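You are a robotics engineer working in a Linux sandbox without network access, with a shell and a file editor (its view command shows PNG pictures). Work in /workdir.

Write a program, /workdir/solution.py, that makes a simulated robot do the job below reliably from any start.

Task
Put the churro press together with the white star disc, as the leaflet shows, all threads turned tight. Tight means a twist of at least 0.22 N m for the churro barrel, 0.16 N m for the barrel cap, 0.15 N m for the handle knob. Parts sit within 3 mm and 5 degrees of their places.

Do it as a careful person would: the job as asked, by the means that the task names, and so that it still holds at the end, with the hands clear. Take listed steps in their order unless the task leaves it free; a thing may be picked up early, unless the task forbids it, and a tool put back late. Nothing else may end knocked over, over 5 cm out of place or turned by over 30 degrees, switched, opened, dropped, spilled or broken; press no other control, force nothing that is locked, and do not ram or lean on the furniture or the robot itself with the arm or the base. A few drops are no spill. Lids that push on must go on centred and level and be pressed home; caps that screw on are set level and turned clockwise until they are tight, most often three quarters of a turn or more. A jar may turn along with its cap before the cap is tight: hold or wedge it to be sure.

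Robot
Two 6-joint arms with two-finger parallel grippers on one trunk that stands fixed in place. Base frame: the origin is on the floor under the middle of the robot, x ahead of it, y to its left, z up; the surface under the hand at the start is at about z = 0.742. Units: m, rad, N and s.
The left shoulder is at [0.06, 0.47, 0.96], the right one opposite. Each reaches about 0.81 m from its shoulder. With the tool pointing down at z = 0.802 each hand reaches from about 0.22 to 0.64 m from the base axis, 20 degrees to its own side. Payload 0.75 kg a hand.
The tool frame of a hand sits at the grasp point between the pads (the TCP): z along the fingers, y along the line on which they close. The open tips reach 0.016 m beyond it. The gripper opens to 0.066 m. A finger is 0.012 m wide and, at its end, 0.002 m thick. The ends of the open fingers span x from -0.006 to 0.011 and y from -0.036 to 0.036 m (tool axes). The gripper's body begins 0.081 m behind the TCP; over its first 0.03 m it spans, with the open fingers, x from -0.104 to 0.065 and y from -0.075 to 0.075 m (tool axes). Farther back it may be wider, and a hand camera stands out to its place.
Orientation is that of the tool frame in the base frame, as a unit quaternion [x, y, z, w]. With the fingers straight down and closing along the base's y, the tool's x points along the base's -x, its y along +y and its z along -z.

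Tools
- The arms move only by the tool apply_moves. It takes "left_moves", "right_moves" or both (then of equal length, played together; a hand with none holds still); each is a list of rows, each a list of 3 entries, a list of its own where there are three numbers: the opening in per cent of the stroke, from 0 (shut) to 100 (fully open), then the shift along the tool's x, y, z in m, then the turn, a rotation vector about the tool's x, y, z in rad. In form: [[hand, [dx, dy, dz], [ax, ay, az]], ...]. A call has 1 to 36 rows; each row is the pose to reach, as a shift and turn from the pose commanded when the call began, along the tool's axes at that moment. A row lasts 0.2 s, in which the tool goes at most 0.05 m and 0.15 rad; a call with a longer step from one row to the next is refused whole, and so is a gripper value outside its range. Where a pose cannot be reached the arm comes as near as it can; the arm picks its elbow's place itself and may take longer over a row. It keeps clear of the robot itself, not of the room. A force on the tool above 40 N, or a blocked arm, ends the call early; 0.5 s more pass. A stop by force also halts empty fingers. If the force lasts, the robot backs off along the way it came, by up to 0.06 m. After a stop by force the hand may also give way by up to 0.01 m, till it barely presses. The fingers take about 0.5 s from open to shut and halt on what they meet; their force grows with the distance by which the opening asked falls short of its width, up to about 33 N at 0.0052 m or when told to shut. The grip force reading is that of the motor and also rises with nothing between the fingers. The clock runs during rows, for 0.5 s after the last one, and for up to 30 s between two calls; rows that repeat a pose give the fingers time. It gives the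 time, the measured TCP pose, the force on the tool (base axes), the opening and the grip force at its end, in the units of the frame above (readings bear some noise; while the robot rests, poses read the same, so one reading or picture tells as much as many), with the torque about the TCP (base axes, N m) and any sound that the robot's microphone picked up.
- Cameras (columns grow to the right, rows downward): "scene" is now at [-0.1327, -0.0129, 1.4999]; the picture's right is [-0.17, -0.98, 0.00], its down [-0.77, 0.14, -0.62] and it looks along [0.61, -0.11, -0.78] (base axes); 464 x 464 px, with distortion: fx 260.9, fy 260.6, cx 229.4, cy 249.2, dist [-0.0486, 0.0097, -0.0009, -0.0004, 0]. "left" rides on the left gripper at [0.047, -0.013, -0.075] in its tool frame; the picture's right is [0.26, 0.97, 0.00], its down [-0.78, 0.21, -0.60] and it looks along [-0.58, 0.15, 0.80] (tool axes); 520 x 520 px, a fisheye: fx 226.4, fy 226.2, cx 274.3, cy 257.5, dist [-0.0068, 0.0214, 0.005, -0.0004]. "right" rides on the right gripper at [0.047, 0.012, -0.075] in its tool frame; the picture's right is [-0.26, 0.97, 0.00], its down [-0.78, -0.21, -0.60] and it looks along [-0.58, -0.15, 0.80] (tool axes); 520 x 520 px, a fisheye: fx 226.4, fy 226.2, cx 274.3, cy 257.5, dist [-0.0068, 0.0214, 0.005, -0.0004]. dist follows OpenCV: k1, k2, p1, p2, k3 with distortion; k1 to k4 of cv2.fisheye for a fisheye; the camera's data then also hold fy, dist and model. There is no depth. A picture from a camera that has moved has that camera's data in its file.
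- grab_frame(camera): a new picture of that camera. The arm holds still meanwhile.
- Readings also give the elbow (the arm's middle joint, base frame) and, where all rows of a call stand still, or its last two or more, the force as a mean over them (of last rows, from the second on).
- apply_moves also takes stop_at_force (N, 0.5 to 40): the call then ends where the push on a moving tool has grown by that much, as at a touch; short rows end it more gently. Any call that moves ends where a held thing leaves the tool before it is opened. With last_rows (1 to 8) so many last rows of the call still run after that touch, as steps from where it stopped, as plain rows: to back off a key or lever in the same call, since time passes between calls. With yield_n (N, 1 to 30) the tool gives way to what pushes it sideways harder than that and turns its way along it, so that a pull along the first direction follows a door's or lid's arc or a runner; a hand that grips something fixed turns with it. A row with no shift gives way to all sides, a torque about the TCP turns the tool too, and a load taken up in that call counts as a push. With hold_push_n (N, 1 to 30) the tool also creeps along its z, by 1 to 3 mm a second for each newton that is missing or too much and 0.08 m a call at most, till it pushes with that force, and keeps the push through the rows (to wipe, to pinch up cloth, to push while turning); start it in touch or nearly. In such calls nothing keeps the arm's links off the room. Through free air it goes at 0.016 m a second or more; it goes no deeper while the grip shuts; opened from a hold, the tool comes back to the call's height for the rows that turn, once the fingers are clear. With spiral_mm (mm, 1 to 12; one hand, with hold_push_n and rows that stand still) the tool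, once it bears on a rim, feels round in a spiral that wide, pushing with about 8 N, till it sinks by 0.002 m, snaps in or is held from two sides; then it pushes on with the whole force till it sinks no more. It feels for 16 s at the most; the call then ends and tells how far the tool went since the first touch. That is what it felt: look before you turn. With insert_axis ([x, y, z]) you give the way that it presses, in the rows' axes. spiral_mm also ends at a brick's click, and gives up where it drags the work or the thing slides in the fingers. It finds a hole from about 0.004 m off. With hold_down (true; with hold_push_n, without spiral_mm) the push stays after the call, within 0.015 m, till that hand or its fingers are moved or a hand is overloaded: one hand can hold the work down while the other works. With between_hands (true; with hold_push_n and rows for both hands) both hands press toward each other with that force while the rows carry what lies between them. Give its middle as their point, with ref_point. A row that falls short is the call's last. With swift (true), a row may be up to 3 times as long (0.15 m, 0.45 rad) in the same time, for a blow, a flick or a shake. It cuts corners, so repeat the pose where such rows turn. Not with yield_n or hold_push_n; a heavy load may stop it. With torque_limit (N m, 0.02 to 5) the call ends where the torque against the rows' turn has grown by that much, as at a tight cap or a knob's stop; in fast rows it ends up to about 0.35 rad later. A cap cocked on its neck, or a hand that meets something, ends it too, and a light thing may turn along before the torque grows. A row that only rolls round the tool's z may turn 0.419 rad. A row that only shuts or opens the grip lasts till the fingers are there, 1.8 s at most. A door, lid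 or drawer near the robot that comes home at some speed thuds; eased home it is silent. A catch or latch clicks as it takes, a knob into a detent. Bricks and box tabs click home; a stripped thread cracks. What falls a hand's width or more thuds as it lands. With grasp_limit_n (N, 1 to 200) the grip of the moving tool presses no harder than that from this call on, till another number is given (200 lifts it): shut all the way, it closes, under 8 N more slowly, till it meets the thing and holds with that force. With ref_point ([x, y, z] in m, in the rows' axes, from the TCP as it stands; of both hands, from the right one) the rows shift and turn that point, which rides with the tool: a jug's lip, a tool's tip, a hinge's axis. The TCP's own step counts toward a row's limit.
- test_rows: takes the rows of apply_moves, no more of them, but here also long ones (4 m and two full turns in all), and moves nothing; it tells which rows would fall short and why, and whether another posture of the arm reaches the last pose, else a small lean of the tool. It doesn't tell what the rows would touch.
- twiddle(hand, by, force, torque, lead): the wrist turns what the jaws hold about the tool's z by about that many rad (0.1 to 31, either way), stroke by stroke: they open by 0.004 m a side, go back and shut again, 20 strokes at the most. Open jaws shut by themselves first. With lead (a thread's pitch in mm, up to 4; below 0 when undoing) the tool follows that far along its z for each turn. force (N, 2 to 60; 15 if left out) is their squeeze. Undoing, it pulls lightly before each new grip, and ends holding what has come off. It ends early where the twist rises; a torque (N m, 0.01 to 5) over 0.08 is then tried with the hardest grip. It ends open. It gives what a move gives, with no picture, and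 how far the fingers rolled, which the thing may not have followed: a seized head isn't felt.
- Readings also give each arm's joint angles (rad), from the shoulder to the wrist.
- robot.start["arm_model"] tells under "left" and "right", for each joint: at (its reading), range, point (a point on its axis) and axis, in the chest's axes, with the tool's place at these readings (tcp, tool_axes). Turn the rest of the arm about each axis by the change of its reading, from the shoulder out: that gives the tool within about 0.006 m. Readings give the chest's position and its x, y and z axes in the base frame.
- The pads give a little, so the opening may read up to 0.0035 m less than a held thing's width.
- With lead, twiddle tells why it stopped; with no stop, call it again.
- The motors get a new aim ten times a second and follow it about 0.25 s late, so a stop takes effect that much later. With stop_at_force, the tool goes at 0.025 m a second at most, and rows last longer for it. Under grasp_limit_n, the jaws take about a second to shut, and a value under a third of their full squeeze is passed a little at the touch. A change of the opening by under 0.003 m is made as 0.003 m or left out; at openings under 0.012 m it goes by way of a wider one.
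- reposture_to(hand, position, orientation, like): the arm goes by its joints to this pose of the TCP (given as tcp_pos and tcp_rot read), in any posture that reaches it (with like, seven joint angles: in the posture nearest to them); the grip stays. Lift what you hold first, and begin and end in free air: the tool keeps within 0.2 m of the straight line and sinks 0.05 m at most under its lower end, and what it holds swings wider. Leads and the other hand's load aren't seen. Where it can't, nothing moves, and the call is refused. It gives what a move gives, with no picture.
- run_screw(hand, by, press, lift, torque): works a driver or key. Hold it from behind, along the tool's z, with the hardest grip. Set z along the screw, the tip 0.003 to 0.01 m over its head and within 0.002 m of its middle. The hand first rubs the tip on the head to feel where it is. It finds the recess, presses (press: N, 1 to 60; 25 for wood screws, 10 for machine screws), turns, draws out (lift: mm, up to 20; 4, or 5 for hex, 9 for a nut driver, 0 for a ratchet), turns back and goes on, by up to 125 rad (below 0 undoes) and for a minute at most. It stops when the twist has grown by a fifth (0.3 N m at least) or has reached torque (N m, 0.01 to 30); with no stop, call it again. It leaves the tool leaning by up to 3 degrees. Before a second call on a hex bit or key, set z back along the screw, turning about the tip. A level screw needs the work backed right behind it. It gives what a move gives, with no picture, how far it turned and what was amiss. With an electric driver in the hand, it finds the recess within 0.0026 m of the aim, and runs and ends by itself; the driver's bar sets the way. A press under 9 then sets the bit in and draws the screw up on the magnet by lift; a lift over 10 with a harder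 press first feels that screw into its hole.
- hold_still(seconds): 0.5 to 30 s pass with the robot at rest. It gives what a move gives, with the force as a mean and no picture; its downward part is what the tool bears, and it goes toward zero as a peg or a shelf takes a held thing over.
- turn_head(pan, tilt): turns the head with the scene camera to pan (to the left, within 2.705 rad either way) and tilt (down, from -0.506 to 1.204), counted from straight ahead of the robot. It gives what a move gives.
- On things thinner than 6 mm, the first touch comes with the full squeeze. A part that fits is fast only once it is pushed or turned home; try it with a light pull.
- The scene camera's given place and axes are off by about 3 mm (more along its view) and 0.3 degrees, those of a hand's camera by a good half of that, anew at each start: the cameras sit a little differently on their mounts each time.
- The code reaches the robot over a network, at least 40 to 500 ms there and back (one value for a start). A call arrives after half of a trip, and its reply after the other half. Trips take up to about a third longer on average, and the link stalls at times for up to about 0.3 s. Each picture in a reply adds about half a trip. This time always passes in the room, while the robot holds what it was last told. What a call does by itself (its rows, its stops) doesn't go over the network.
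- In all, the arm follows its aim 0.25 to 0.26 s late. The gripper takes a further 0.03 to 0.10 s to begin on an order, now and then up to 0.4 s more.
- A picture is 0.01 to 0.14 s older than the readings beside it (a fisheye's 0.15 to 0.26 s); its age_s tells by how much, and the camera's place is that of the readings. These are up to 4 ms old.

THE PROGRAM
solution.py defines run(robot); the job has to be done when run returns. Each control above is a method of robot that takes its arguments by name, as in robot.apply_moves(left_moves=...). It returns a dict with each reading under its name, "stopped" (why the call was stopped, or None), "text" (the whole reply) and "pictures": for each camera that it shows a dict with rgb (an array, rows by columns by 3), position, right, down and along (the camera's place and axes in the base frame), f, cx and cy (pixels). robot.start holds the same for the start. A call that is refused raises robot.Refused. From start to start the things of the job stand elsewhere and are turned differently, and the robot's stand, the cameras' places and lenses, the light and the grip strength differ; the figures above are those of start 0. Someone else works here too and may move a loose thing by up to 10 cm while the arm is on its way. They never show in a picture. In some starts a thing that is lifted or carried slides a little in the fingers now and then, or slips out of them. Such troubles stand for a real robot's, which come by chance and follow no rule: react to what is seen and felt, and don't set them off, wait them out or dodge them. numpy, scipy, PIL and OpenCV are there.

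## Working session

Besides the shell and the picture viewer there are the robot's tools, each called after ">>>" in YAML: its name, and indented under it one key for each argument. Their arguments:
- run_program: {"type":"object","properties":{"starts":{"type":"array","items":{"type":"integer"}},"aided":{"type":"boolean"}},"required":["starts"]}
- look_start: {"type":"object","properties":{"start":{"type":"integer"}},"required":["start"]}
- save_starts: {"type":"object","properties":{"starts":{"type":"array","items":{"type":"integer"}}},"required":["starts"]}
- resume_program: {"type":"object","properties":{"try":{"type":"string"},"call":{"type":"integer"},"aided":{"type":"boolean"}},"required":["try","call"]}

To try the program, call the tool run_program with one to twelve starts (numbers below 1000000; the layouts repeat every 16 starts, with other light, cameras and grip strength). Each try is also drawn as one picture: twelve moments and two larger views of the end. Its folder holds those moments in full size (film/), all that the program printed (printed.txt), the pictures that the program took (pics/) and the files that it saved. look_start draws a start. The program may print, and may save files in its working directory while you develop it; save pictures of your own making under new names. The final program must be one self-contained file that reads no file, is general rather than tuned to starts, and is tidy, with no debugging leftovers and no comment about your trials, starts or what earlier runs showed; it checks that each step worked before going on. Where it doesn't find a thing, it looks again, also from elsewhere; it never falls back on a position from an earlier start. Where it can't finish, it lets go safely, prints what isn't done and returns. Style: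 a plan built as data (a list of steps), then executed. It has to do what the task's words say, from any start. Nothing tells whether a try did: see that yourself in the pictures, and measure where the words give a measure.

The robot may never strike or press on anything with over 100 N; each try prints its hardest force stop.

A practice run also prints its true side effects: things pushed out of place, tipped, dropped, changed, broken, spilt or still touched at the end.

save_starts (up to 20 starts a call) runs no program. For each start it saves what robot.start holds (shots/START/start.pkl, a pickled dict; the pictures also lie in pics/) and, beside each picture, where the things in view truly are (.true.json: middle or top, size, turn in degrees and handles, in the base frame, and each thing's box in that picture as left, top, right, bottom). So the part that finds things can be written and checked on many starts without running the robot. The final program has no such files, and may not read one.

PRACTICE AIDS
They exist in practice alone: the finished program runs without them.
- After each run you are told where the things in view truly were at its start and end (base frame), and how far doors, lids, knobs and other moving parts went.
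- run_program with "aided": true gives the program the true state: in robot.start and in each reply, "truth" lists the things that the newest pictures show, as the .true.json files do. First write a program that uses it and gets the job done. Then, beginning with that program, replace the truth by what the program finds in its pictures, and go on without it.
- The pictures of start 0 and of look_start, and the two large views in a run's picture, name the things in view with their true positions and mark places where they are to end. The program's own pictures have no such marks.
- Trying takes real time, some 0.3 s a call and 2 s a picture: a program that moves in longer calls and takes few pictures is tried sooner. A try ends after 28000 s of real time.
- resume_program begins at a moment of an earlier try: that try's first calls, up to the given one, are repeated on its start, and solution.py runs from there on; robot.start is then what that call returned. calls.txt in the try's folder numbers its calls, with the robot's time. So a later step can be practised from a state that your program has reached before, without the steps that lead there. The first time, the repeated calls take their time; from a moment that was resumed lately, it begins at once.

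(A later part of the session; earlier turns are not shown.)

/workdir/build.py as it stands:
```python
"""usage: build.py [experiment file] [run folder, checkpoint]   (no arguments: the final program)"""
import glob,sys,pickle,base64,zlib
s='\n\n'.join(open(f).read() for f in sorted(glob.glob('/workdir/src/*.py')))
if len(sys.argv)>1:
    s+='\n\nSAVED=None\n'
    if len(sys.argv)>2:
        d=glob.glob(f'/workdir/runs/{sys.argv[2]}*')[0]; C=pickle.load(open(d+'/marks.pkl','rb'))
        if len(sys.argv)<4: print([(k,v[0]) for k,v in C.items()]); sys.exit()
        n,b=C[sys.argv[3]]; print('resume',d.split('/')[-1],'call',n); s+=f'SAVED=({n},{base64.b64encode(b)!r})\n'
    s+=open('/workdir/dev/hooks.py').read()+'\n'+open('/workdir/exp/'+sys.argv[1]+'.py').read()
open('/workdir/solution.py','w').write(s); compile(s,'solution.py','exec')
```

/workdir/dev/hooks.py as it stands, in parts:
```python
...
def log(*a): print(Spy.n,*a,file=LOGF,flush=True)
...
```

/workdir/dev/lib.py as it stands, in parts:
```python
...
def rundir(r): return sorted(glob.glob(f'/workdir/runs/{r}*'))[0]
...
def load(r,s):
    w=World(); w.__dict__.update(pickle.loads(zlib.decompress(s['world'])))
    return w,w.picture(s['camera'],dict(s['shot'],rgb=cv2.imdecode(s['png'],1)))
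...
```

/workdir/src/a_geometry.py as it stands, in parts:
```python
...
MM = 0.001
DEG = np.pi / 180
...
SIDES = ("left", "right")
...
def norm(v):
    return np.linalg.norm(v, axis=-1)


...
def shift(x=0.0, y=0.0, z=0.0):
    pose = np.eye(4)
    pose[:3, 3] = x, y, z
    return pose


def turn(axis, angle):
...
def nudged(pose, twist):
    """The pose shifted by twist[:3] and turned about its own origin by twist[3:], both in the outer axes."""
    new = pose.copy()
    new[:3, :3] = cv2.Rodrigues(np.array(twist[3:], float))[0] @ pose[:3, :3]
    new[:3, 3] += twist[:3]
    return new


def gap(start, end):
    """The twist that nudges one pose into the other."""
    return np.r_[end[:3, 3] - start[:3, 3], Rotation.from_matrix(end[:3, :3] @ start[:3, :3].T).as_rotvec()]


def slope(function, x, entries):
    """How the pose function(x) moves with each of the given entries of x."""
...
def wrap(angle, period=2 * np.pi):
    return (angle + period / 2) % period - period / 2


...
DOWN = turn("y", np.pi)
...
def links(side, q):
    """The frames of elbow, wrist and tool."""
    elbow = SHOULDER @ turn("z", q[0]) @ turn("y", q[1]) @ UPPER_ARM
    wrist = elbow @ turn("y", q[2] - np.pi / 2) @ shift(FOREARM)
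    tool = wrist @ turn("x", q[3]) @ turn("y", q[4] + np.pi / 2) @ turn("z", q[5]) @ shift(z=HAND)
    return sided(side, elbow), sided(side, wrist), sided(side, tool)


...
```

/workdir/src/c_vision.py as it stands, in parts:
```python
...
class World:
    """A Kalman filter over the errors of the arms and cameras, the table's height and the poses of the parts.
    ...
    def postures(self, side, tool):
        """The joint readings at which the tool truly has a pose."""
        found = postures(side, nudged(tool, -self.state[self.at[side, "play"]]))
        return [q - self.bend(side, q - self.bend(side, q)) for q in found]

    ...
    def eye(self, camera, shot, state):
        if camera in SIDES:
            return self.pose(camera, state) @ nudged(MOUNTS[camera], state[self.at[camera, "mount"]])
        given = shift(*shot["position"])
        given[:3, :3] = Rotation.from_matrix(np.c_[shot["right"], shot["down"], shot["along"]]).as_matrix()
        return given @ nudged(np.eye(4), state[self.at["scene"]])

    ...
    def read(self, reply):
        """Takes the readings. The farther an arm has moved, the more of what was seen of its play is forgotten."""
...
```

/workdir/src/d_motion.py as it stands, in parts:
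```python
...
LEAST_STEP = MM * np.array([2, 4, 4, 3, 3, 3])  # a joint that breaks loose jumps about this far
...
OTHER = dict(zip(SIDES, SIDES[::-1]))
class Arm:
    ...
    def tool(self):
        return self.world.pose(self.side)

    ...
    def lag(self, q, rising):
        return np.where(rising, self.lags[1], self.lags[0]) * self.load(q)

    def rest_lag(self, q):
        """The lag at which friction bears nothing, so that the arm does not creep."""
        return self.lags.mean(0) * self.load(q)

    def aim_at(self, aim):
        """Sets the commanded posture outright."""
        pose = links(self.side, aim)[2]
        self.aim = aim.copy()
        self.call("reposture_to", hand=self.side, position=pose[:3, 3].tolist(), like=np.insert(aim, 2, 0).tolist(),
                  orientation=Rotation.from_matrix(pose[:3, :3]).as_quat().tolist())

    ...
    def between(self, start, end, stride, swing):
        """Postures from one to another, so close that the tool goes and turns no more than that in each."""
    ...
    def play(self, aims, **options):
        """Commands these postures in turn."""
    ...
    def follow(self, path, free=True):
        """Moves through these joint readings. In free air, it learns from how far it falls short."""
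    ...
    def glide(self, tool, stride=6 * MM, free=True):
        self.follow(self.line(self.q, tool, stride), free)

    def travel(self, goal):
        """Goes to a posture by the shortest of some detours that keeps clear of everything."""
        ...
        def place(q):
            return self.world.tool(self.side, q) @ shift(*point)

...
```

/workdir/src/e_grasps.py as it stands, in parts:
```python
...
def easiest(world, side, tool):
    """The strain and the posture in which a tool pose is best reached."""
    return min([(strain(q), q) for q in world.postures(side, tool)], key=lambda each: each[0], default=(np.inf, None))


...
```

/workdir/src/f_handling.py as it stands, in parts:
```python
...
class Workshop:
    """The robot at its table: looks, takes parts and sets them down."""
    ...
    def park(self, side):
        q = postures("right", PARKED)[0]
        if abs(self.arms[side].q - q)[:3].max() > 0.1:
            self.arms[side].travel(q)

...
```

```bash
cd /workdir && ./lg 012_start8 | grep -v " see " | sed -n 10,30p; cd dev; cat > ca.py <<'E'
"""ca.py run side from to : per call, the step asked and made by each joint (mrad) and the tool's move"""
from lib import *
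r,s,lo,hi=sys.argv[1],sys.argv[2],int(sys.argv[3]),int(sys.argv[4]); np.set_printoptions(precision=0,formatter={'float':lambda x:'%5.0f'%x})
C=pickle.load(open(rundir(r)+'/calls.pkl','rb')); aim=None; q=None
for n,k,a,rep in C:
    if k=='grab_frame': continue
    w=World(); w.read(rep); q0,q=q,w.joints[s]
    if k=='reposture_to' and a['hand']==s: aim=np.delete(a['like'],2)
    elif k=='apply_moves' and s+'_moves' in a and aim is not None:
        A=[]
        for row in a[s+'_moves'][-2:]:
            T=links(s,aim)[2]@nudged(np.eye(4),np.r_[row[1],row[2]]); A.append(min(postures(s,T),key=lambda x:norm(wrap(x-q))))
        aim=A[-1]
        if lo<=n<=hi: print(n,'%2d'%len(a[s+'_moves']),'made',(q-q0)*1e3,'q-drive',(q-A[0])*1e3,'q-aim',(q-aim)*1e3,'tool',gap(links(s,q0)[2],links(s,q)[2])[:3]*1e4)
E
python ca.py 012_start8 left 66 104
```

```text
51 off [0.63 0.18 3.71 0.11 0.2 0.26] star disc [0.35, -0.15, 0.775] yaw -160.0 tilt 0 foot [0.35, -0.151, 0.751] yaw 35.0 tilt 0
51 MARK over star disc
54 star disc [0.349, -0.151, 0.754] yaw -160.0 tilt 0 foot [0.349, -0.151, 0.751] yaw 36.0 tilt 0
54 MARK done star disc
54 fetch ring Hold(side='left', tilt=-0.5235987755982988, height=0.002, aside=-0.02135) None
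68 ring opening 0.0067 12.3
70 ring [0.33, 0.196, 0.788] yaw 102.0 tilt 1
80 settle False 8
81 off [-1.22 1.77 6.78 0.88 0.29 0.52] ring [0.348, -0.149, 0.777] yaw -162.0 tilt 2 foot [0.349, -0.151, 0.751] yaw 36.0 tilt 0
89 settle False 8
90 off [ 2.05 -3.71 7.78 -0.55 -0.43 0.46] ring [0.35, -0.154, 0.778] yaw -163.0 tilt 1 foot [0.349, -0.151, 0.751] yaw 36.0 tilt 0
95 settle True 5
96 off [ 2.9 -0.89 3.46 0.38 -0.04 0.07] ring [0.348, -0.151, 0.774] yaw -163.0 tilt 2 foot [0.346, -0.151, 0.751] yaw 35.0 tilt 0
104 settle False 8
105 off [ 2.36 -1.56 4.83 -0.11 0.08 -0.03] ring [0.346, -0.15, 0.776] yaw -161.0 tilt 5 foot [0.344, -0.15, 0.751] yaw 35.0 tilt 0
105 MARK over ring
108 ring [0.345, -0.151, 0.759] yaw -163.0 tilt 0 foot [0.344, -0.15, 0.751] yaw 35.0 tilt 0
108 MARK done ring
108 fetch barrel Hold(side='left', tilt=-1.5707963267948966, height=0.075, aside=0.0) [ 0.36 -0.05 0.74]
115 barrel opening 0.0485 32.1
124 fetch barrel Hold(side='right', tilt=0.0, height=0.1, aside=0.0) None
66  4 made [    1    -1     0    -2    -1    -2] q-drive [   -3    13    -8     4    11    -5] q-aim [   -1    15     4    -1     5    -4] tool [   -0     0     0]
67  4 made [   -0    -3     5     2    -7     2] q-drive [   -3    12    -5     1     9    -6] q-aim [   -1    13     8     0     1    -2] tool [   -1    -1     0]
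68  4 made [    1     1    -3    -2     2     2] q-drive [   -1    14     4    -2     3     0] q-aim [   -1    14     4    -2     3     0] tool [    6    -3     2]
69  9 made [    1   -68   -20   -13    80    33] q-drive [    0    38     4     1    -5    -5] q-aim [    1    28    -9    -4     3    -1] tool [   37   -20   336]
71 33 made [  566   489  -988  -229  -424  2330] q-drive [    1    15    12     0    14    -4] q-aim [    3    33    -8    -5     6     0] tool [   29 -3701     9]
73  9 made [   -3    22    14    16   -32   -18] q-drive [    4    16   -16    -4    21     5] q-aim [    2    33    -0     0    13     1] tool [   -3    11  -167]
74  4 made [   -0    -1     9    -5   -14     6] q-drive [    2    47    -9     5    12    -1] q-aim [    1    32     9     1     1     3] tool [   11     2   -16]
75  4 made [    0     0   -24    -2    19    -6] q-drive [    1    32    11     5     1     1] q-aim [    1    28    -6     0    11    -4] tool [    9   -24    72]
76  5 made [   -0    -0    19    -0   -11     2] q-drive [    1    28    -4     6    10    -7] q-aim [    1    28    11     1     1    -3] tool [   -9    27   -60]
77  4 made [   -0     1    -5    -0    -1     0] q-drive [    1    48   -18     1    19    -3] q-aim [    1    33    -5    -2    12    -1] tool [    6   -12    17]
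78  4 made [    0     1   -13    -5    16     0] q-drive [    1    33   -17    -0     9    -1] q-aim [    1    29    -6    -5    18    -1] tool [    4     0    28]
79  5 made [   -0    -1    12     3   -20     4] q-drive [    1    48   -18    -7    18     3] q-aim [    1    32    -5    -3     8     3] tool [    4    -5   -21]
80  4 made [    0    -1     4     0     8    -2] q-drive [    1    32    -1    -2    -4     5] q-aim [    1    27     8    -1     6    -0] tool [  -14    18   -17]
82  5 made [   -0    -1    23    14   -40   -24] q-drive [    5    27    -6    -7    10     3] q-aim [    4    27     9    -2     0    -2] tool [   -4   -16   -44]
83  4 made [   -1    -0     9    11   -16    -6] q-drive [    5    27    18    -2    -1     2] q-aim [    3    27    14     2   -10    -3] tool [    2    -8   -12]
84  4 made [   -0     1   -24   -14    21    14] q-drive [    3    28     7     4    -2    -3] q-aim [    1    28    -8     0     7     1] tool [   23   -14    65]
85  5 made [   -0    -0    15    -2    -1     0] q-drive [    1    28    -6    -2     6     6] q-aim [    1    28     6    -3     4     3] tool [  -12    33   -53]
86  4 made [    0     0    -2     0     5     0] q-drive [    1     9    24    -3    -7     5] q-aim [    1    24    13    -1     1     1] tool [   -4     3     1]
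87  4 made [   -0     1   -13     2    -3    -3] q-drive [    1    25     1     1    17     2] q-aim [    1    29    -7     1     8    -2] tool [   15   -34    47]
88  5 made [   -0    -1    14     2     2    -2] q-drive [    1    28    -4     3    10    -4] q-aim [    1    27     9     1     7    -3] tool [  -18    32   -47]
89  4 made [    0     1   -11    -2   -12     2] q-drive [    1    28    -2     3    10    -4] q-aim [    1    29    -5    -1    -0     0] tool [   25   -40    46]
91  5 made [    0    -1    20     0    -7    -2] q-drive [    1    50   -11    -7    10     9] q-aim [    1    34     1    -3     1     5] tool [  -16    34   -65]
92  4 made [    0    -2     6    14    -1   -14] q-drive [    5    48     7    -2   -13     5] q-aim [    3    31    11     2    -4     0] tool [  -22    -1    -2]
93  5 made [   -2     1   -13     0    12     0] q-drive [    3    32    16     6    -9    -1] q-aim [    1    30     3     3     1    -0] tool [   14    -6    32]
94  4 made [    0    -0     2    -7     7     5] q-drive [    2    30     5     2    -5    -3] q-aim [    1    29     7    -1     6     2] tool [   -1    21   -16]
95  4 made [   -0     0    -0     2    -9    -3] q-drive [    1    29     7    -3    11     4] q-aim [    1    29     4    -0     0    -1] tool [    7   -15     9]
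97  5 made [    0   -13    35    10   -23   -11] q-drive [   -3    50    -9    -1    14     0] q-aim [   -1    33     4     2     4    -5] tool [  -22    22   -23]
98  4 made [   -0    -0   -19    -0    12     2] q-drive [   -3    33     7     6    -3    -9] q-aim [   -2    30    -6     3     7    -4] tool [   13   -26    62]
99  5 made [    2     1    11    -9    -3    11] q-drive [   -2    30    -9    -3    15     1] q-aim [    0    31     2    -6     6     6] tool [  -11    23   -46]
100  4 made [    0    -0    -5     9    -5    -7] q-drive [    0    30    -3    -3    11     8] q-aim [    1    30    -3     0     1     2] tool [   -1   -26    28]
101  4 made [   -0    -0     4     2    10    -7] q-drive [    1    29    -9     6    -0     1] q-aim [    0    29     1     3     9    -5] tool [  -13    22   -20]
102  4 made [    0     0    -2    -9   -10    10] q-drive [    1    30    -0    -5     8    -0] q-aim [    1    30     0    -7    -2     6] tool [   21   -12    11]
103  4 made [   -0    -1    14     4     1    -5] q-drive [    1    29     1    -6    -1     8] q-aim [    1    29    12    -4     4     2] tool [  -19    31   -45]
104  5 made [    0     0   -14     3     1     0] q-drive [    1    29     8    -6     5    10] q-aim [    1    30    -3    -3     5     3] tool [   10   -32    49]
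```

```bash
cd /workdir && cat exp/fine.py; ./lg 011 | head -50; cd dev; python - <<'E'
from lib import *
for r in ('012_start8','012_start14'):
  for k,(n,b) in pickle.load(open(rundir(r)+'/marks.pkl','rb')).items():
    c=pickle.loads(zlib.decompress(b))[2]; print(k,*[(s[0],(c[s]['lags']*1e3).round(1).tolist()) for s in SIDES])
E
```

```text
def main(robot):
    w=World(); w.read(robot.start); a=Arm(robot,w,'right')
    base=shift(.34,-.15,.98)@turn('z',.8)@DOWN
    a.glide(base,20*MM); rng=np.random.default_rng(0)
    of=Arm.follow
    def f(s,path,free=True):
        q=s.q; of(s,path,free); log('   want',((path[-1]-q)*1e3).round(1),'got',((s.q-q)*1e3).round(),'lag',((s.q-s.aim)*1e3).round(),'err',(gap(goal,s.tool)*([1e3]*3+[57.3]*3)).round(1))
    Arm.follow=f
    for k in range(14):
        goal=shift(*rng.uniform(-1,1,3)*(4*MM))@base
        if k%2==0:
            log('down'); a.glide(shift(z=.03)@goal); a.glide(goal)
        log('settle'); n=Spy.n; r=a.settle(goal,within=.4*MM); log('->',r,Spy.n-n)
        if k%4==3: log('sink'); goal=shift(z=-8*MM)@goal; a.glide(goal,2*MM)
27 restored 0.0006406741966518137
27 fetch star disc Hold(side='left', tilt=-0.5235987755982988, height=0.005) None
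29 see l h733.2 boar:0.97[-0 -1 -5] ribb:1.00[3 -2 0] star:0.99[2 -1 0] ring:1.00[2 -0 0] barr:0.80[1 -2 0] plun:0.52[1 -1 -0] cap:0.98[1 -1 0]
31 see l h733.8 boar:0.99[-0 -1 -4] ribb:1.00[3 -2 1] star:0.97[2 -1 1] ring:1.00[2 -0 1] barr:0.75[1 -1 0] plun:0.70[1 -2 1] cap:0.99[1 -1 1]
33 star disc opening 0.0485 32.7
35 see l h733.9 boar:0.92[-0 -1 -4] ribb:1.00[3 -1 1] star:0.92[2 -1 -0] ring:0.96[2 -0 1] barr:0.80[1 -1 1] plun:0.89[1 -2 1]
37 see l h734.2 star:0.89[1 -3 1] foot:0.74[0 -2 1] hand:0.62[2 -4 0] knob:0.48[-0 -2 1]
39 settle True
40 see l h733.7 star:0.97[0 -3 -0] foot:0.69[-0 -2 1] hand:0.56[2 -4 -0] knob:0.36[-0 -3 0]
40 off [-1.45 1.01 2.51 0.17 0.47 0.04] star disc [0.349, -0.15, 0.775] yaw -150.0 tilt 0 foot [0.351, -0.152, 0.751] yaw 36.0 tilt 0
40 MARK over star disc
43 see l h733.7 star:0.12[2 -3 -11] foot:0.65[-0 -2 1] hand:0.59[2 -4 -0] knob:0.33[-0 -3 0]
43 star disc [0.353, -0.147, 0.765] yaw -143.0 tilt 36 foot [0.355, -0.148, 0.751] yaw 37.0 tilt 0
43 MARK done star disc
43 fetch ring Hold(side='left', tilt=-0.5235987755982988, height=0.005) None
45 see l h734.8 boar:0.95[0 -2 -3] ring:1.00[2 -1 2] foot:1.00[0 -2 2] plun:0.99[1 -3 2] cap:0.99[2 -2 2]
47 see l h735.0 boar:0.96[0 -2 -3] ring:1.00[2 -1 2] plun:0.98[1 -3 2] cap:0.99[2 -2 2]
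49 ring opening 0.0437 1.6
51 see l h735.2 boar:0.92[1 -2 -3] ring:0.04[4 -4 36] foot:1.00[0 -2 2] plun:0.98[1 -3 2] cap:0.95[2 -2 2]
53 see l h735.0 star:0.29[3 -4 -10] ring:0.00[29 -351 39] foot:0.57[1 -3 2] hand:0.62[3 -5 1] knob:0.52[-0 -3 1]
58 settle True
59 see l h735.0 star:0.09[3 -4 -10] ring:0.00[33 -351 24] foot:0.65[-0 -3 2] hand:0.51[3 -5 1]
59 off [-3.39 -2.19 4.12 0.14 -0.07 0.44] ring [0.323, 0.2, 0.753] yaw 99.0 tilt 0 foot [0.359, -0.146, 0.751] yaw 37.0 tilt 0
59 MARK over ring
62 see l h735.0 ring:0.00[36 -349 7] foot:0.61[-0 -3 2] hand:0.62[3 -5 1] knob:0.40[-0 -3 1]
62 ring [0.323, 0.2, 0.753] yaw 99.0 tilt 0 foot [0.359, -0.146, 0.751] yaw 37.0 tilt 0
62 MARK done ring
62 fetch barrel Hold(side='right', tilt=-1.5707963267948966, height=0.075) [0.34 0. 0.73]
66 see r h735.6 boar:0.99[1 -3 -2] ribb:0.83[3 -4 2] barr:0.72[1 -4 2] plun:0.76[1 -3 3]
68 see r h735.7 boar:0.98[1 -3 -2] ribb:0.92[2 -4 2] barr:0.80[1 -4 2] plun:0.71[1 -3 3]
78 barrel opening 0.0492 33.2
80 see r h735.7 boar:0.88[1 -3 -2] ribb:0.95[2 -4 2] barr:0.58[1 -5 3] plun:0.89[1 -3 3]
81 > apply_moves stopped in row 4 (right hand): the held thing left the tool; the commanded pose is now the measured one
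82 Traceback (most recent call last):
 File "solution.py", line 1227, in run
 try: main(SPY)
 ~~~~^^^^^
 File "solution.py", line 1272, in main
 a=s.fetch(n,options(w,n,shift(z=-.015)@top(),[Hold('right',0,.1)],.03,('foot',)))
 File "solution.py", line 1179, in fetch
 self.set_down(name, station)
 ~~~~~~~~~~~~~^^^^^^^^^^^^^^^
 File "solution.py", line 1160, in set_down
 pose = inverse(world.pose("table")) @ self.hover(name, pose, 25 * MM)
 ~~~~~~~~~~^^^^^^^^^^^^^^^^^^^^^
 File "solution.py", line 1151, in hover
 arm.travel(arm.nearest(shift(z=lift) @ ways[0].tool, ways[0].q))
 ~~~~~~~~~~^^^^^^^^^^^^^^^^^^^^^^^^^^^^^^^^^^^^^^^^^^^^^^^^^^^^^^
 File "solution.py", line 897, in travel
 self.follow(best[1] or [goal])
seen ('l', [[3.1, 3.2, 3.6, 3.3, 2.2, 3.0], [-3.5, 0.7, 0.8, -2.4, -1.1, -6.4]]) ('r', [[3.8, 4.2, 3.4, 3.1, -1.9, 4.2], [-2.6, 0.6, 0.2, -1.0, -1.8, -5.2]])
over star disc ('l', [[2.8, 3.6, 5.0, 5.5, 7.1, 2.9], [-2.6, 0.8, -0.5, -6.7, -1.7, -6.7]]) ('r', [[3.8, 4.2, 3.4, 3.1, -1.9, 4.2], [-2.6, 0.6, 0.2, -1.0, -1.8, -5.2]])
done star disc ('l', [[2.8, 3.2, 6.6, 5.5, 7.1, 2.9], [-2.6, 0.8, -0.5, -6.7, -8.4, -6.7]]) ('r', [[3.8, 4.2, 3.4, 3.1, -1.9, 4.2], [-2.6, 0.6, 0.2, -1.0, -1.8, -5.2]])
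over ring ('l', [[2.7, 4.2, 2.2, 2.8, 13.0, 7.3], [-0.9, 1.1, -1.7, -4.1, -6.4, -6.3]]) ('r', [[3.8, 4.2, 3.4, 3.1, -1.9, 4.2], [-2.6, 0.6, 0.2, -1.0, -1.8, -5.2]])
done ring ('l', [[2.7, 4.1, 2.1, 1.2, 13.0, 7.3], [-0.9, 1.1, -1.7, -4.1, -4.9, -4.6]]) ('r', [[3.8, 4.2, 3.4, 3.1, -1.9, 4.2], [-2.6, 0.6, 0.2, -1.0, -1.8, -5.2]])
over barrel ('l', [[-1.3, 3.8, 1.9, -0.5, 11.2, 1.4], [-0.2, 0.7, -1.1, -3.3, -7.0, -3.9]]) ('r', [[2.1, 4.4, 2.6, 3.1, 3.0, 4.2], [-4.3, 0.6, 0.2, -1.1, 1.4, -7.0]])
seen ('l', [[2.1, 4.5, 2.7, 2.7, 0.8, 0.2], [-0.1, 0.9, -0.3, -3.9, -0.0, -0.8]]) ('r', [[1.1, 4.1, 2.2, 2.9, 3.3, 0.2], [-2.1, 0.9, 0.4, -2.4, -0.9, -2.4]])
foot ('l', [[2.1, 4.5, 2.7, 2.7, 0.8, 0.2], [-0.1, 0.9, -0.3, -3.9, -0.0, -0.8]]) ('r', [[1.1, 4.0, 2.6, 1.7, 9.0, 0.3], [-0.4, 0.3, 0.8, 0.3, -6.6, -1.4]])
over star disc ('l', [[2.6, 4.4, 2.6, 1.6, 2.5, 0.2], [1.8, 1.0, -0.0, -3.9, -2.3, 1.0]]) ('r', [[0.1, 4.5, 2.6, 1.7, 9.0, -0.7], [-0.4, 0.3, 0.6, -0.9, -6.4, -1.4]])
done star disc ('l', [[2.6, 4.2, 3.1, 1.6, 2.5, 0.2], [1.8, 1.0, -0.0, -3.9, -4.3, 1.0]]) ('r', [[0.1, 4.5, 2.6, 1.7, 9.0, -0.7], [-0.4, 0.3, 0.6, -0.9, -6.4, -1.4]])
over ring ('l', [[2.2, 3.7, 5.0, 2.1, 5.8, 2.8], [2.0, 0.8, 0.4, -3.6, -10.1, 1.0]]) ('r', [[0.1, 4.5, 2.6, 1.7, 9.0, -0.7], [-0.4, 0.3, 0.6, -0.9, -6.4, -1.4]])
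done ring ('l', [[2.2, 3.6, 5.1, 2.1, 5.8, 2.8], [2.0, 0.8, 0.4, -3.6, -10.8, 0.3]]) ('r', [[0.1, 4.5, 2.6, 1.7, 9.0, -0.7], [-0.4, 0.3, 0.6, -0.9, -6.4, -1.4]])
over barrel ('l', [[0.6, 3.6, 5.1, 1.5, 5.8, 2.8], [2.0, 0.8, 0.2, -3.6, -8.3, -1.5]]) ('r', [[0.4, 4.3, 2.3, -0.2, 1.2, 0.7], [0.2, 0.3, 1.6, -1.1, -4.8, -1.8]])
```

```bash
cd /workdir && cat > exp/fine.py <<'E'
def main(robot):
    np.set_printoptions(formatter={'float':lambda x:'%6.1f'%x})
    s=Workshop(robot); w=s.world; s.park('right'); a=s.arms['left']
    base=shift(.35,-.13,.96)@turn('z',-1.1)@DOWN@turn('y',-.52); q=easiest(w,'left',base)[1]; a.travel(q); log(q)
    c=a.aim.copy(); rng=np.random.default_rng(0)
    for k in range(8): a.play([c]*(1 if k<5 else 25)); log('A',a.reply['t'],(a.q-c)*1e3)
    for d in [*range(3,25,3),*range(21,-25,-3)]: a.play([c+d*1e-3]*2); log('B',d,(a.q-c)*1e3)
    for mode in ('still','dither1','dither2'):
        R=[]
        for k in range(8):
            t=c+rng.uniform(-1,1,6)*.015; amp=np.array([6,25,18,9,10,9])*1e-3
            if mode=='still': a.play([t]*24)
            elif mode=='dither1': a.play([t+amp*1.5*(1-i/24)*(-1)**i for i in range(24)]+[t])
            else: a.play([t+amp*(1-(i//2)/14)*(-1)**(i//2) for i in range(24)]+[t])
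            R.append((a.q-t)*1e3)
        log(mode,np.mean(R,0),'sd',np.std(R,0))
E
python build.py fine
```

```text
(no output)
```

>>> run_program:
  starts: [8]
  aided: true

```text
start 8: the program ran to its end; ended at 205 s after 60 calls; force stops 0; side effects: none; picture: runs/018_start8/film.png
truly, at the start (base frame, m): churro press foot middle [0.35, -0.151, 0.751], turned 35.0 degrees; star disc middle [0.409, 0.214, 0.754], turned 100.0 degrees; sealing ring middle [0.325, 0.199, 0.753], turned 100.0 degrees; plunger middle [0.412, 0.092, 0.82], turned 81.0 degrees; cross handle middle [0.517, -0.086, 0.741], turned 161.0 degrees; churro barrel middle [0.504, 0.07, 0.76], turned -19.0 degrees; barrel cap middle [0.299, 0.08, 0.743], turned 175.0 degrees; handle knob middle [0.245, -0.155, 0.743], turned 70.0 degrees; disc board middle [0.409, 0.214, 0.742], turned -80.0 degrees; ribbon disc middle [0.492, 0.23, 0.754], turned 100.0 degrees; clamp bar middle [0.483, 0.329, 0.74], turned -90.0 degrees; leaflet middle [0.731, 0.068, 0.866], turned -75.0 degrees; hoof yoke middle [0.493, 0.404, 0.769], turned -90.0 degrees
truly, at the end (base frame, m): churro press foot middle [0.35, -0.151, 0.751], turned 35.0 degrees; star disc middle [0.409, 0.214, 0.754], turned 100.0 degrees; sealing ring middle [0.325, 0.199, 0.753], turned 100.0 degrees; plunger middle [0.412, 0.092, 0.82], turned 81.0 degrees; cross handle middle [0.517, -0.086, 0.741], turned 161.0 degrees; churro barrel middle [0.504, 0.07, 0.76], turned -19.0 degrees; barrel cap middle [0.299, 0.08, 0.743], turned 175.0 degrees; handle knob middle [0.245, -0.155, 0.743], turned 70.0 degrees; brown pizza box right front ear middle [0.433, -0.667, 0.735], turned to -0.0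 degrees (shut 90.0, open 0.0); disc board middle [0.409, 0.214, 0.742], turned -80.0 degrees; ribbon disc middle [0.492, 0.23, 0.754], turned 100.0 degrees
truly, parts that move: brown pizza box right front ear turns from 90 (shut) to 0 (open) degrees: -0 at the start, -0 to -0 on the way, -0 at the end
```

```bash
cd /workdir && cat $(ls -d runs/* | tail -1)/log.txt
```

```text
4 [   1.1    0.9    0.6   -0.0    1.1    0.0]
5 A 10.9 [   5.0   31.0   -7.7   -3.9    8.4    3.5]
6 A 11.7 [   5.0   31.0   -7.7   -3.9    8.4    3.5]
7 A 12.5 [   5.0   31.0   -7.7   -3.9    8.4    3.5]
8 A 13.3 [   5.0   31.0   -7.7   -3.9    8.4    3.5]
9 A 14.2 [   5.0   31.0   -7.7   -3.9    8.4    3.5]
10 A 19.8 [   5.0   31.0   -7.7   -3.9    8.4    3.5]
11 A 25.4 [   5.0   31.0   -7.7   -3.9    8.4    3.5]
12 A 31.0 [   5.0   31.0   -7.7   -3.9    8.4    3.5]
13 B 3 [   4.6   28.5   11.7    1.0   -0.3    3.5]
14 B 6 [   5.3   28.0   24.9    4.2   -0.9    4.5]
15 B 9 [   5.2   28.6   23.2    8.2    8.1    6.5]
16 B 12 [   8.0   26.7   32.9   10.4    4.5   10.5]
17 B 15 [  12.2   27.1   34.5   11.2   13.2   13.5]
18 B 18 [  15.9   25.5   42.7   13.1    7.0   18.5]
19 B 21 [  16.2   28.2   34.0   22.2   23.1   15.5]
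20 B 24 [  21.3   32.9   35.5   20.2   21.6   22.5]
21 B 21 [  22.7   35.6   30.4   18.0   25.4   22.5]
22 B 18 [  20.8   36.1   27.3   15.1   23.0   18.5]
23 B 15 [  15.1   35.7   32.4   16.4    9.3   11.5]
24 B 12 [  14.1   35.8   29.2   16.2   11.0   10.5]
25 B 9 [  11.1   37.1   27.0   13.4   12.6    6.5]
26 B 6 [   7.6   36.5   27.5   10.3    6.5    6.5]
27 B 3 [   5.4   38.0   15.4    8.2    8.6    1.5]
28 B 0 [   2.1   39.3   13.1    4.2    7.6   -3.5]
29 B -3 [   0.6   40.8   -4.6   -0.7   11.2   -2.5]
30 B -6 [  -4.7   30.9    8.3   -0.8   -9.4   -9.5]
31 B -9 [  -5.3   26.8    8.5   -4.0   -9.7   -9.5]
32 B -12 [  -7.9   23.8    6.8   -9.6  -12.9  -14.5]
33 B -15 [  -8.1   19.5    7.4  -19.6  -15.8  -12.5]
34 B -18 [ -14.6   19.5   -2.0  -20.0  -12.0  -12.5]
35 B -21 [ -18.5   10.2    1.2  -19.7  -24.6  -17.5]
36 B -24 [ -20.2    9.9   -0.8  -23.7  -32.7  -21.5]
44 still [  -0.9   13.3   18.6   -0.2   -2.2   -2.2] sd [   1.6    8.3   14.6    3.9    9.9    3.5]
52 dither1 [   0.0   25.1   11.2   -0.8    0.4    0.7] sd [   2.8    7.6    5.7    2.3    5.1    3.8]
60 dither2 [  -0.4   26.2   10.6    0.7   -0.3   -2.2] sd [   1.6    5.8   16.1    1.5   10.0    2.0]
60 cpu 0.69244066
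```

```bash
cd /workdir && cat > exp/fine.py <<'E'
def main(robot):
    np.set_printoptions(formatter={'float':lambda x:'%5.1f'%x})
    s=Workshop(robot); w=s.world; s.park('right'); a=s.arms['left']
    base=shift(.35,-.13,.96)@turn('z',-1.1)@DOWN@turn('y',-.52); q=easiest(w,'left',base)[1]; a.travel(q); log(q)
    c=a.aim.copy(); rng=np.random.default_rng(0)
    for d in [*range(3,25,3),*range(21,-16,-3)]: a.aim_at(c+d*1e-3); log('R %3d'%d,(a.q-c)*1e3-d,a.reply['t'])
    for k in range(8): a.play([c+1e-5*(k%2)]*2); log('tiny',(a.q-c)*1e3)
    for k in range(8): a.play([c+np.r_[0,0,0,0,0,.02*(k%2)]]*2); log('roll',(a.q-c)*1e3)
    for k in range(10): a.play([c+np.r_[.003*k,0,0,0,0,0]]*8); log('waist',(a.q-a.aim)*1e3)
E
python build.py fine
```

```text
(no output)
```

>>> run_program:
  starts: [8]
  aided: true

```text
start 8: the program ran to its end; ended at 66 s after 51 calls; force stops 0; side effects: none; picture: runs/019_start8/film.png
truly, at the start (base frame, m): churro press foot middle [0.35, -0.151, 0.751], turned 35.0 degrees; star disc middle [0.409, 0.214, 0.754], turned 100.0 degrees; sealing ring middle [0.325, 0.199, 0.753], turned 100.0 degrees; plunger middle [0.412, 0.092, 0.82], turned 81.0 degrees; cross handle middle [0.517, -0.086, 0.741], turned 161.0 degrees; churro barrel middle [0.504, 0.07, 0.76], turned -19.0 degrees; barrel cap middle [0.299, 0.08, 0.743], turned 175.0 degrees; handle knob middle [0.245, -0.155, 0.743], turned 70.0 degrees; disc board middle [0.409, 0.214, 0.742], turned -80.0 degrees; ribbon disc middle [0.492, 0.23, 0.754], turned 100.0 degrees; clamp bar middle [0.483, 0.329, 0.74], turned -90.0 degrees; leaflet middle [0.731, 0.068, 0.866], turned -75.0 degrees; hoof yoke middle [0.493, 0.404, 0.769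], turned -90.0 degrees
truly, at the end (base frame, m): churro press foot middle [0.35, -0.151, 0.751], turned 35.0 degrees; star disc middle [0.409, 0.214, 0.754], turned 100.0 degrees; sealing ring middle [0.325, 0.199, 0.753], turned 100.0 degrees; plunger middle [0.412, 0.092, 0.82], turned 81.0 degrees; cross handle middle [0.517, -0.086, 0.741], turned 161.0 degrees; churro barrel middle [0.504, 0.07, 0.76], turned -19.0 degrees; barrel cap middle [0.299, 0.08, 0.743], turned 175.0 degrees; handle knob middle [0.245, -0.155, 0.743], turned 70.0 degrees; brown pizza box right front ear middle [0.433, -0.667, 0.735], turned to -0.0 degrees (shut 90.0, open 0.0); disc board middle [0.409, 0.214, 0.742], turned -80.0 degrees
truly, parts that move: brown pizza box right front ear turns from 90 (shut) to 0 (open) degrees: -0 at the start, -0 to -0 on the way, -0 at the end
```

```bash
cd /workdir && cat $(ls -d runs/* | tail -1)/log.txt
```

```text
4 [  1.1   0.9   0.6  -0.0   1.1   0.0]
5 R   3 [  0.5  27.5  -1.4  -3.7   2.2  -5.5] 10.9
6 R   6 [ -2.6  25.9   2.0   0.2   9.8  -8.5] 11.7
7 R   9 [ -4.8  22.6  -1.6   1.5   8.2  -7.5] 12.5
8 R  12 [ -1.7  17.6   7.2  -1.8   5.2  -1.5] 13.3
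9 R  15 [ -3.3  14.7  10.5  -3.4   0.3  -3.5] 14.1
10 R  18 [ -1.2  10.8   9.0  -6.7  -0.3  -0.5] 14.9
11 R  21 [ -4.2   6.4  13.2  -4.6  -5.3  -2.5] 15.8
12 R  24 [ -2.4   6.2  10.3  -7.7  -4.2   0.5] 16.6
13 R  21 [  1.2  10.9   8.8  -5.1   5.5   4.5] 17.4
14 R  18 [  4.0  14.4   9.5  -2.1   7.0   6.5] 18.2
15 R  15 [  5.4  17.7  12.0  -1.5   4.2   3.5] 19.0
16 R  12 [  2.4  21.4  11.0   1.2   3.9   1.5] 19.8
17 R   9 [  1.6  25.6   6.8   4.3   6.0  -0.5] 20.6
18 R   6 [  3.2  27.1  10.8   4.2   6.1   0.5] 21.4
19 R   3 [  1.9  32.5   2.9   5.1   9.7  -1.5] 22.2
20 R   0 [  3.0  34.6   6.4   4.1   7.7  -3.5] 23.1
21 R  -3 [  4.3  38.8   7.1   1.9   6.9  -0.5] 23.9
22 R  -6 [  3.8  41.4   6.2   2.1   6.0   2.5] 24.7
23 R  -9 [  0.9  45.4   1.5   5.4  11.5  -3.5] 25.5
24 R -12 [  3.8  38.2   9.5   1.4   0.7   1.5] 26.3
25 R -15 [  1.6  43.3   7.5   4.3   5.6  -2.5] 27.1
26 tiny [  0.2  25.0   4.8  -5.8   1.6  -2.5]
27 tiny [  0.2  25.0   4.8  -5.8   1.6  -2.5]
28 tiny [  0.2  25.0   4.8  -5.8   1.6  -2.5]
29 tiny [  0.2  25.0   4.8  -5.8   1.6  -2.5]
30 tiny [  0.2  25.0   4.8  -5.8   1.6  -2.5]
31 tiny [  0.2  25.0   4.8  -5.8   1.6  -2.5]
32 tiny [  0.2  25.0   4.8  -5.8   1.6  -2.5]
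33 tiny [  0.2  25.0   4.8  -5.8   1.6  -2.5]
34 roll [  0.2  25.0   4.8  -5.8   1.6  -2.5]
35 roll [  0.1  23.5  23.6  -0.9  -5.9  17.5]
36 roll [  0.7  24.9  14.5  -0.7  -1.9   4.5]
37 roll [  0.2  24.8  15.2   1.2  -3.0  15.5]
38 roll [  0.3  25.4  14.1   1.2  -2.6   4.5]
39 roll [  0.2  24.8  15.2   1.2  -3.0  15.5]
40 roll [  0.3  26.0  11.8   1.2   2.0   1.5]
41 roll [  0.4  27.2   1.6  -2.8   8.1  17.5]
42 waist [  0.3  26.0   3.9  -0.8   6.9   1.5]
43 waist [ -2.8  25.3   5.4  -0.8   4.8   1.5]
44 waist [ -4.9  24.8   8.3  -0.6   4.1   1.5]
45 waist [ -3.5  23.1  21.9  -0.7  -6.5   1.5]
46 waist [ -2.1  23.2  23.7  -0.9  -7.6   1.5]
47 waist [ -1.2  24.0  22.4  -2.9  -7.6   3.5]
48 waist [ -4.3  24.7  15.9   3.0   0.7   1.5]
49 waist [ -5.4  25.2  12.6   3.0   0.0   1.5]
50 waist [ -4.5  24.9  12.5   3.3   0.1   1.5]
51 waist [ -3.1  25.7   2.6  -0.9   6.0   1.5]
51 cpu 0.38156806
```

```bash
cd /workdir && cat > exp/fine.py <<'E'
def st(a,tool,mode,within=.0006,height=.002,askew=1.2*DEG):
    scale=np.array([within,within,height,askew,askew,askew]); place=lambda q:a.world.tool(a.side,q); E=[]
    for k in range(14):
        error=gap(place(a.q),tool)/scale
        if k: E.append(norm(error[:2])*within*1e3)
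        if max(norm(error[:2]),abs(error[2]),norm(error[3:]))<1: return k,E
        effect=slope(place,a.q,range(6))/scale[:,None]
        if mode=='A':
            ch=[]
            for used in itertools.product((0,1),repeat=6):
                step=np.linalg.lstsq(effect*used,error,rcond=1e-3)[0]*used
                sc=np.where(abs(step)<LEAST_STEP,1,.35)*LEAST_STEP*used
                ch.append((norm(effect@step-error)**2+((effect*sc)**2).sum()*.15,step))
            step=min(ch[1:],key=lambda c:c[0])[1]; L=a.lags.copy(); a.follow(a.between(a.q,a.q+step,.003,.03)); a.lags=L
        else:
            used=np.array([1,0,1,1,1,1]); step=np.linalg.lstsq(effect*used,error,rcond=1e-3)[0]*used; aim=a.aim+.7*step; aim[1]=(a.q-a.rest_lag(a.q))[1]
            if norm(effect@step-error)>.7:
                step=np.linalg.solve(effect,error); aim=a.aim+.7*step; aim[1]=(a.q+step-a.lag(a.q,step>0))[1]
            if abs(step[0])>.0007: aim[0]=(a.q+step-.7*a.lag(a.q,step>0))[0]
            a.play([aim]) if mode=='B' else a.aim_at(aim)
    return 14,E
def main(robot):
    np.set_printoptions(formatter={'float':lambda x:'%.1f'%x})
    s=Workshop(robot); w=s.world
    for side,base in (('left',shift(.34,-.1,.95)@turn('z',-1.1)@DOWN@turn('y',-.52)),('right',shift(.33,-.1,.97)@turn('z',.9)@DOWN)):
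        s.park(OTHER[side]); a=s.arms[side]; q=easiest(w,side,base)[1]; a.travel(q); log(q)
        for mode in 'ABC':
            rng=np.random.default_rng(0); R=[]; G=[]
            for k in range(10):
                a.lags=MM*np.array([[2.5,4.1,2.6,2.5,4,2],[-2.5,.7,.4,-2.5,-2,-2]])
                goal=shift(*rng.uniform(-1,1,3)*.004)@base; a.glide(shift(z=.015)@goal); a.glide(goal); G.append(gap(goal,a.tool)[:3]*1e3); R.append(st(a,goal,mode))
            log(side,mode,[r[0] for r in R],'median err',np.median(sum([r[1] for r in R],[])).round(2),'glide',np.mean(G,0),np.std(G,0))
E
python build.py fine
```

```text
(no output)
```

>>> run_program:
  starts: [8,14]
  aided: true

```text
start 8: the program ran to its end; ended at 441 s after 325 calls; force stops 0; side effects: none; picture: runs/020_start8/film.png
truly, at the start (base frame, m): churro press foot middle [0.35, -0.151, 0.751], turned 35.0 degrees; star disc middle [0.409, 0.214, 0.754], turned 100.0 degrees; sealing ring middle [0.325, 0.199, 0.753], turned 100.0 degrees; plunger middle [0.412, 0.092, 0.82], turned 81.0 degrees; cross handle middle [0.517, -0.086, 0.741], turned 161.0 degrees; churro barrel middle [0.504, 0.07, 0.76], turned -19.0 degrees; barrel cap middle [0.299, 0.08, 0.743], turned 175.0 degrees; handle knob middle [0.245, -0.155, 0.743], turned 70.0 degrees; disc board middle [0.409, 0.214, 0.742], turned -80.0 degrees; ribbon disc middle [0.492, 0.23, 0.754], turned 100.0 degrees; clamp bar middle [0.483, 0.329, 0.74], turned -90.0 degrees; leaflet middle [0.731, 0.068, 0.866], turned -75.0 degrees; hoof yoke middle [0.493, 0.404, 0.769], turned -90.0 degrees
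truly, at the end (base frame, m): churro press foot middle [0.35, -0.151, 0.751], turned 35.0 degrees; star disc middle [0.409, 0.214, 0.754], turned 100.0 degrees; sealing ring middle [0.325, 0.199, 0.753], turned 100.0 degrees; plunger middle [0.412, 0.092, 0.82], turned 81.0 degrees; cross handle middle [0.517, -0.086, 0.741], turned 161.0 degrees; churro barrel middle [0.504, 0.07, 0.76], turned -19.0 degrees; barrel cap middle [0.299, 0.08, 0.743], turned 175.0 degrees; handle knob middle [0.245, -0.155, 0.743], turned 70.0 degrees; wooden post middle [0.328, 0.511, 0.747], turned -90.0 degrees; wooden brace middle [0.323, 0.711, 0.742], turned -90.0 degrees; disc board middle [0.409, 0.214, 0.742], turned -80.0 degrees; hoof yoke middle [0.493, 0.404, 0.769], turned -90.0 degrees; ribbon disc middle [0.492, 0.23, 0.754], turned 100.0 degrees; ham stand board middle [0.493, 0.654, 0.758], turned -90.0 degrees
truly, parts that move: brown pizza box right front ear turns from 90 (shut) to 0 (open) degrees: -0 at the start, -0 to -0 on the way, -0 at the end

start 14: the program ran to its end; ended at 417 s after 285 calls; force stops 0; side effects: none; picture: runs/020_start14/film.png
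truly, at the start (base frame, m): churro press foot middle [0.455, -0.005, 0.767], turned 98.0 degrees; star disc middle [0.49, 0.183, 0.77], turned 95.0 degrees; sealing ring middle [0.406, 0.175, 0.769], turned 95.0 degrees; plunger middle [0.504, -0.264, 0.835], turned -20.0 degrees; cross handle middle [0.326, -0.024, 0.756], turned 7.0 degrees; churro barrel middle [0.431, -0.14, 0.775], turned -83.0 degrees; barrel cap middle [0.624, -0.206, 0.759], turned -160.0 degrees; handle knob middle [0.469, 0.09, 0.758], turned 139.0 degrees; disc board middle [0.49, 0.183, 0.758], turned -85.0 degrees; ribbon disc middle [0.575, 0.191, 0.77], turned 95.0 degrees; clamp bar middle [0.519, 0.319, 0.756], turned -88.0 degrees; hoof yoke middle [0.527, 0.395, 0.785], turned -88.0 degrees; leaflet middle [0.763, 0.094, 0.881], turned -91.0 degrees
truly, at the end (base frame, m): churro press foot middle [0.455, -0.005, 0.767], turned 98.0 degrees; star disc middle [0.49, 0.183, 0.77], turned 95.0 degrees; sealing ring middle [0.406, 0.175, 0.769], turned 95.0 degrees; plunger middle [0.504, -0.264, 0.835], turned -20.0 degrees; cross handle middle [0.326, -0.024, 0.756], turned 7.0 degrees; churro barrel middle [0.431, -0.14, 0.775], turned -83.0 degrees; barrel cap middle [0.624, -0.206, 0.759], turned -160.0 degrees; handle knob middle [0.469, 0.09, 0.758], turned 139.0 degrees; wooden post middle [0.359, 0.497, 0.763], turned -88.0 degrees; wooden brace middle [0.349, 0.697, 0.758], turned -88.0 degrees; disc board middle [0.49, 0.183, 0.758], turned -85.0 degrees; ribbon disc middle [0.575, 0.191, 0.77], turned 95.0 degrees; hoof yoke middle [0.527, 0.395, 0.785], turned -88.0 degrees; ham stand board middle [0.52, 0.645, 0.773], turned -88.0 degrees; glide ring middle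 [0.356, 0.795, 0.753], turned 92.0 degrees
truly, parts that move: brown pizza box right front ear turns from 90 (shut) to 0 (open) degrees: -0 at the start, -0 to -0 on the way, -0 at the end
```

```bash
cd /workdir && cat runs/020*/log.txt
```

```text
4 [1.1 0.7 1.0 -0.0 1.0 0.0]
56 left A [1, 1, 1, 1, 0, 4, 11, 0, 5, 8] median err 0.64 glide [-0.2 0.6 -0.2] [0.5 0.9 1.3]
108 left B [0, 6, 0, 0, 0, 10, 1, 9, 6, 0] median err 1.15 glide [-0.0 0.1 -0.4] [0.5 0.6 1.7]
174 left C [4, 7, 0, 8, 3, 12, 2, 2, 4, 4] median err 0.95 glide [-0.4 0.5 0.1] [0.5 0.5 1.6]
177 [0.9 0.4 1.4 -0.0 1.4 0.0]
206 right A [1, 1, 0, 0, 1, 1, 1, 1, 3, 0] median err 0.47 glide [-0.1 -0.1 1.1] [0.7 0.5 0.8]
242 right B [3, 2, 2, 0, 0, 0, 6, 2, 1, 0] median err 0.7 glide [0.1 0.4 0.7] [0.7 0.6 0.8]
285 right C [7, 2, 0, 1, 1, 1, 1, 5, 0, 5] median err 0.75 glide [0.1 -0.0 0.9] [0.5 0.7 1.1]
285 cpu 1.9289465
4 [1.1 0.7 1.0 -0.0 1.0 0.0]
60 left A [14, 2, 3, 0, 8, 0, 0, 0, 3, 6] median err 0.75 glide [-0.3 -0.0 -0.9] [0.5 0.6 2.3]
119 left B [1, 2, 1, 13, 9, 3, 1, 4, 5, 0] median err 1.01 glide [0.2 0.8 -0.7] [0.6 0.9 1.6]
203 left C [1, 14, 2, 5, 3, 0, 7, 4, 14, 14] median err 0.98 glide [-0.0 0.4 -0.2] [0.7 0.7 1.2]
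206 [0.9 0.4 1.4 -0.0 1.4 0.0]
242 right A [0, 7, 1, 1, 2, 0, 0, 1, 0, 4] median err 0.71 glide [0.2 0.6 0.4] [0.5 0.9 0.7]
277 right B [0, 0, 2, 5, 2, 4, 0, 2, 0, 0] median err 0.73 glide [0.1 0.3 0.6] [0.9 0.8 0.5]
325 right C [7, 0, 7, 1, 0, 7, 2, 1, 0, 3] median err 0.83 glide [0.2 0.2 -0.1] [0.6 0.8 0.7]
325 cpu 2.057654759
```

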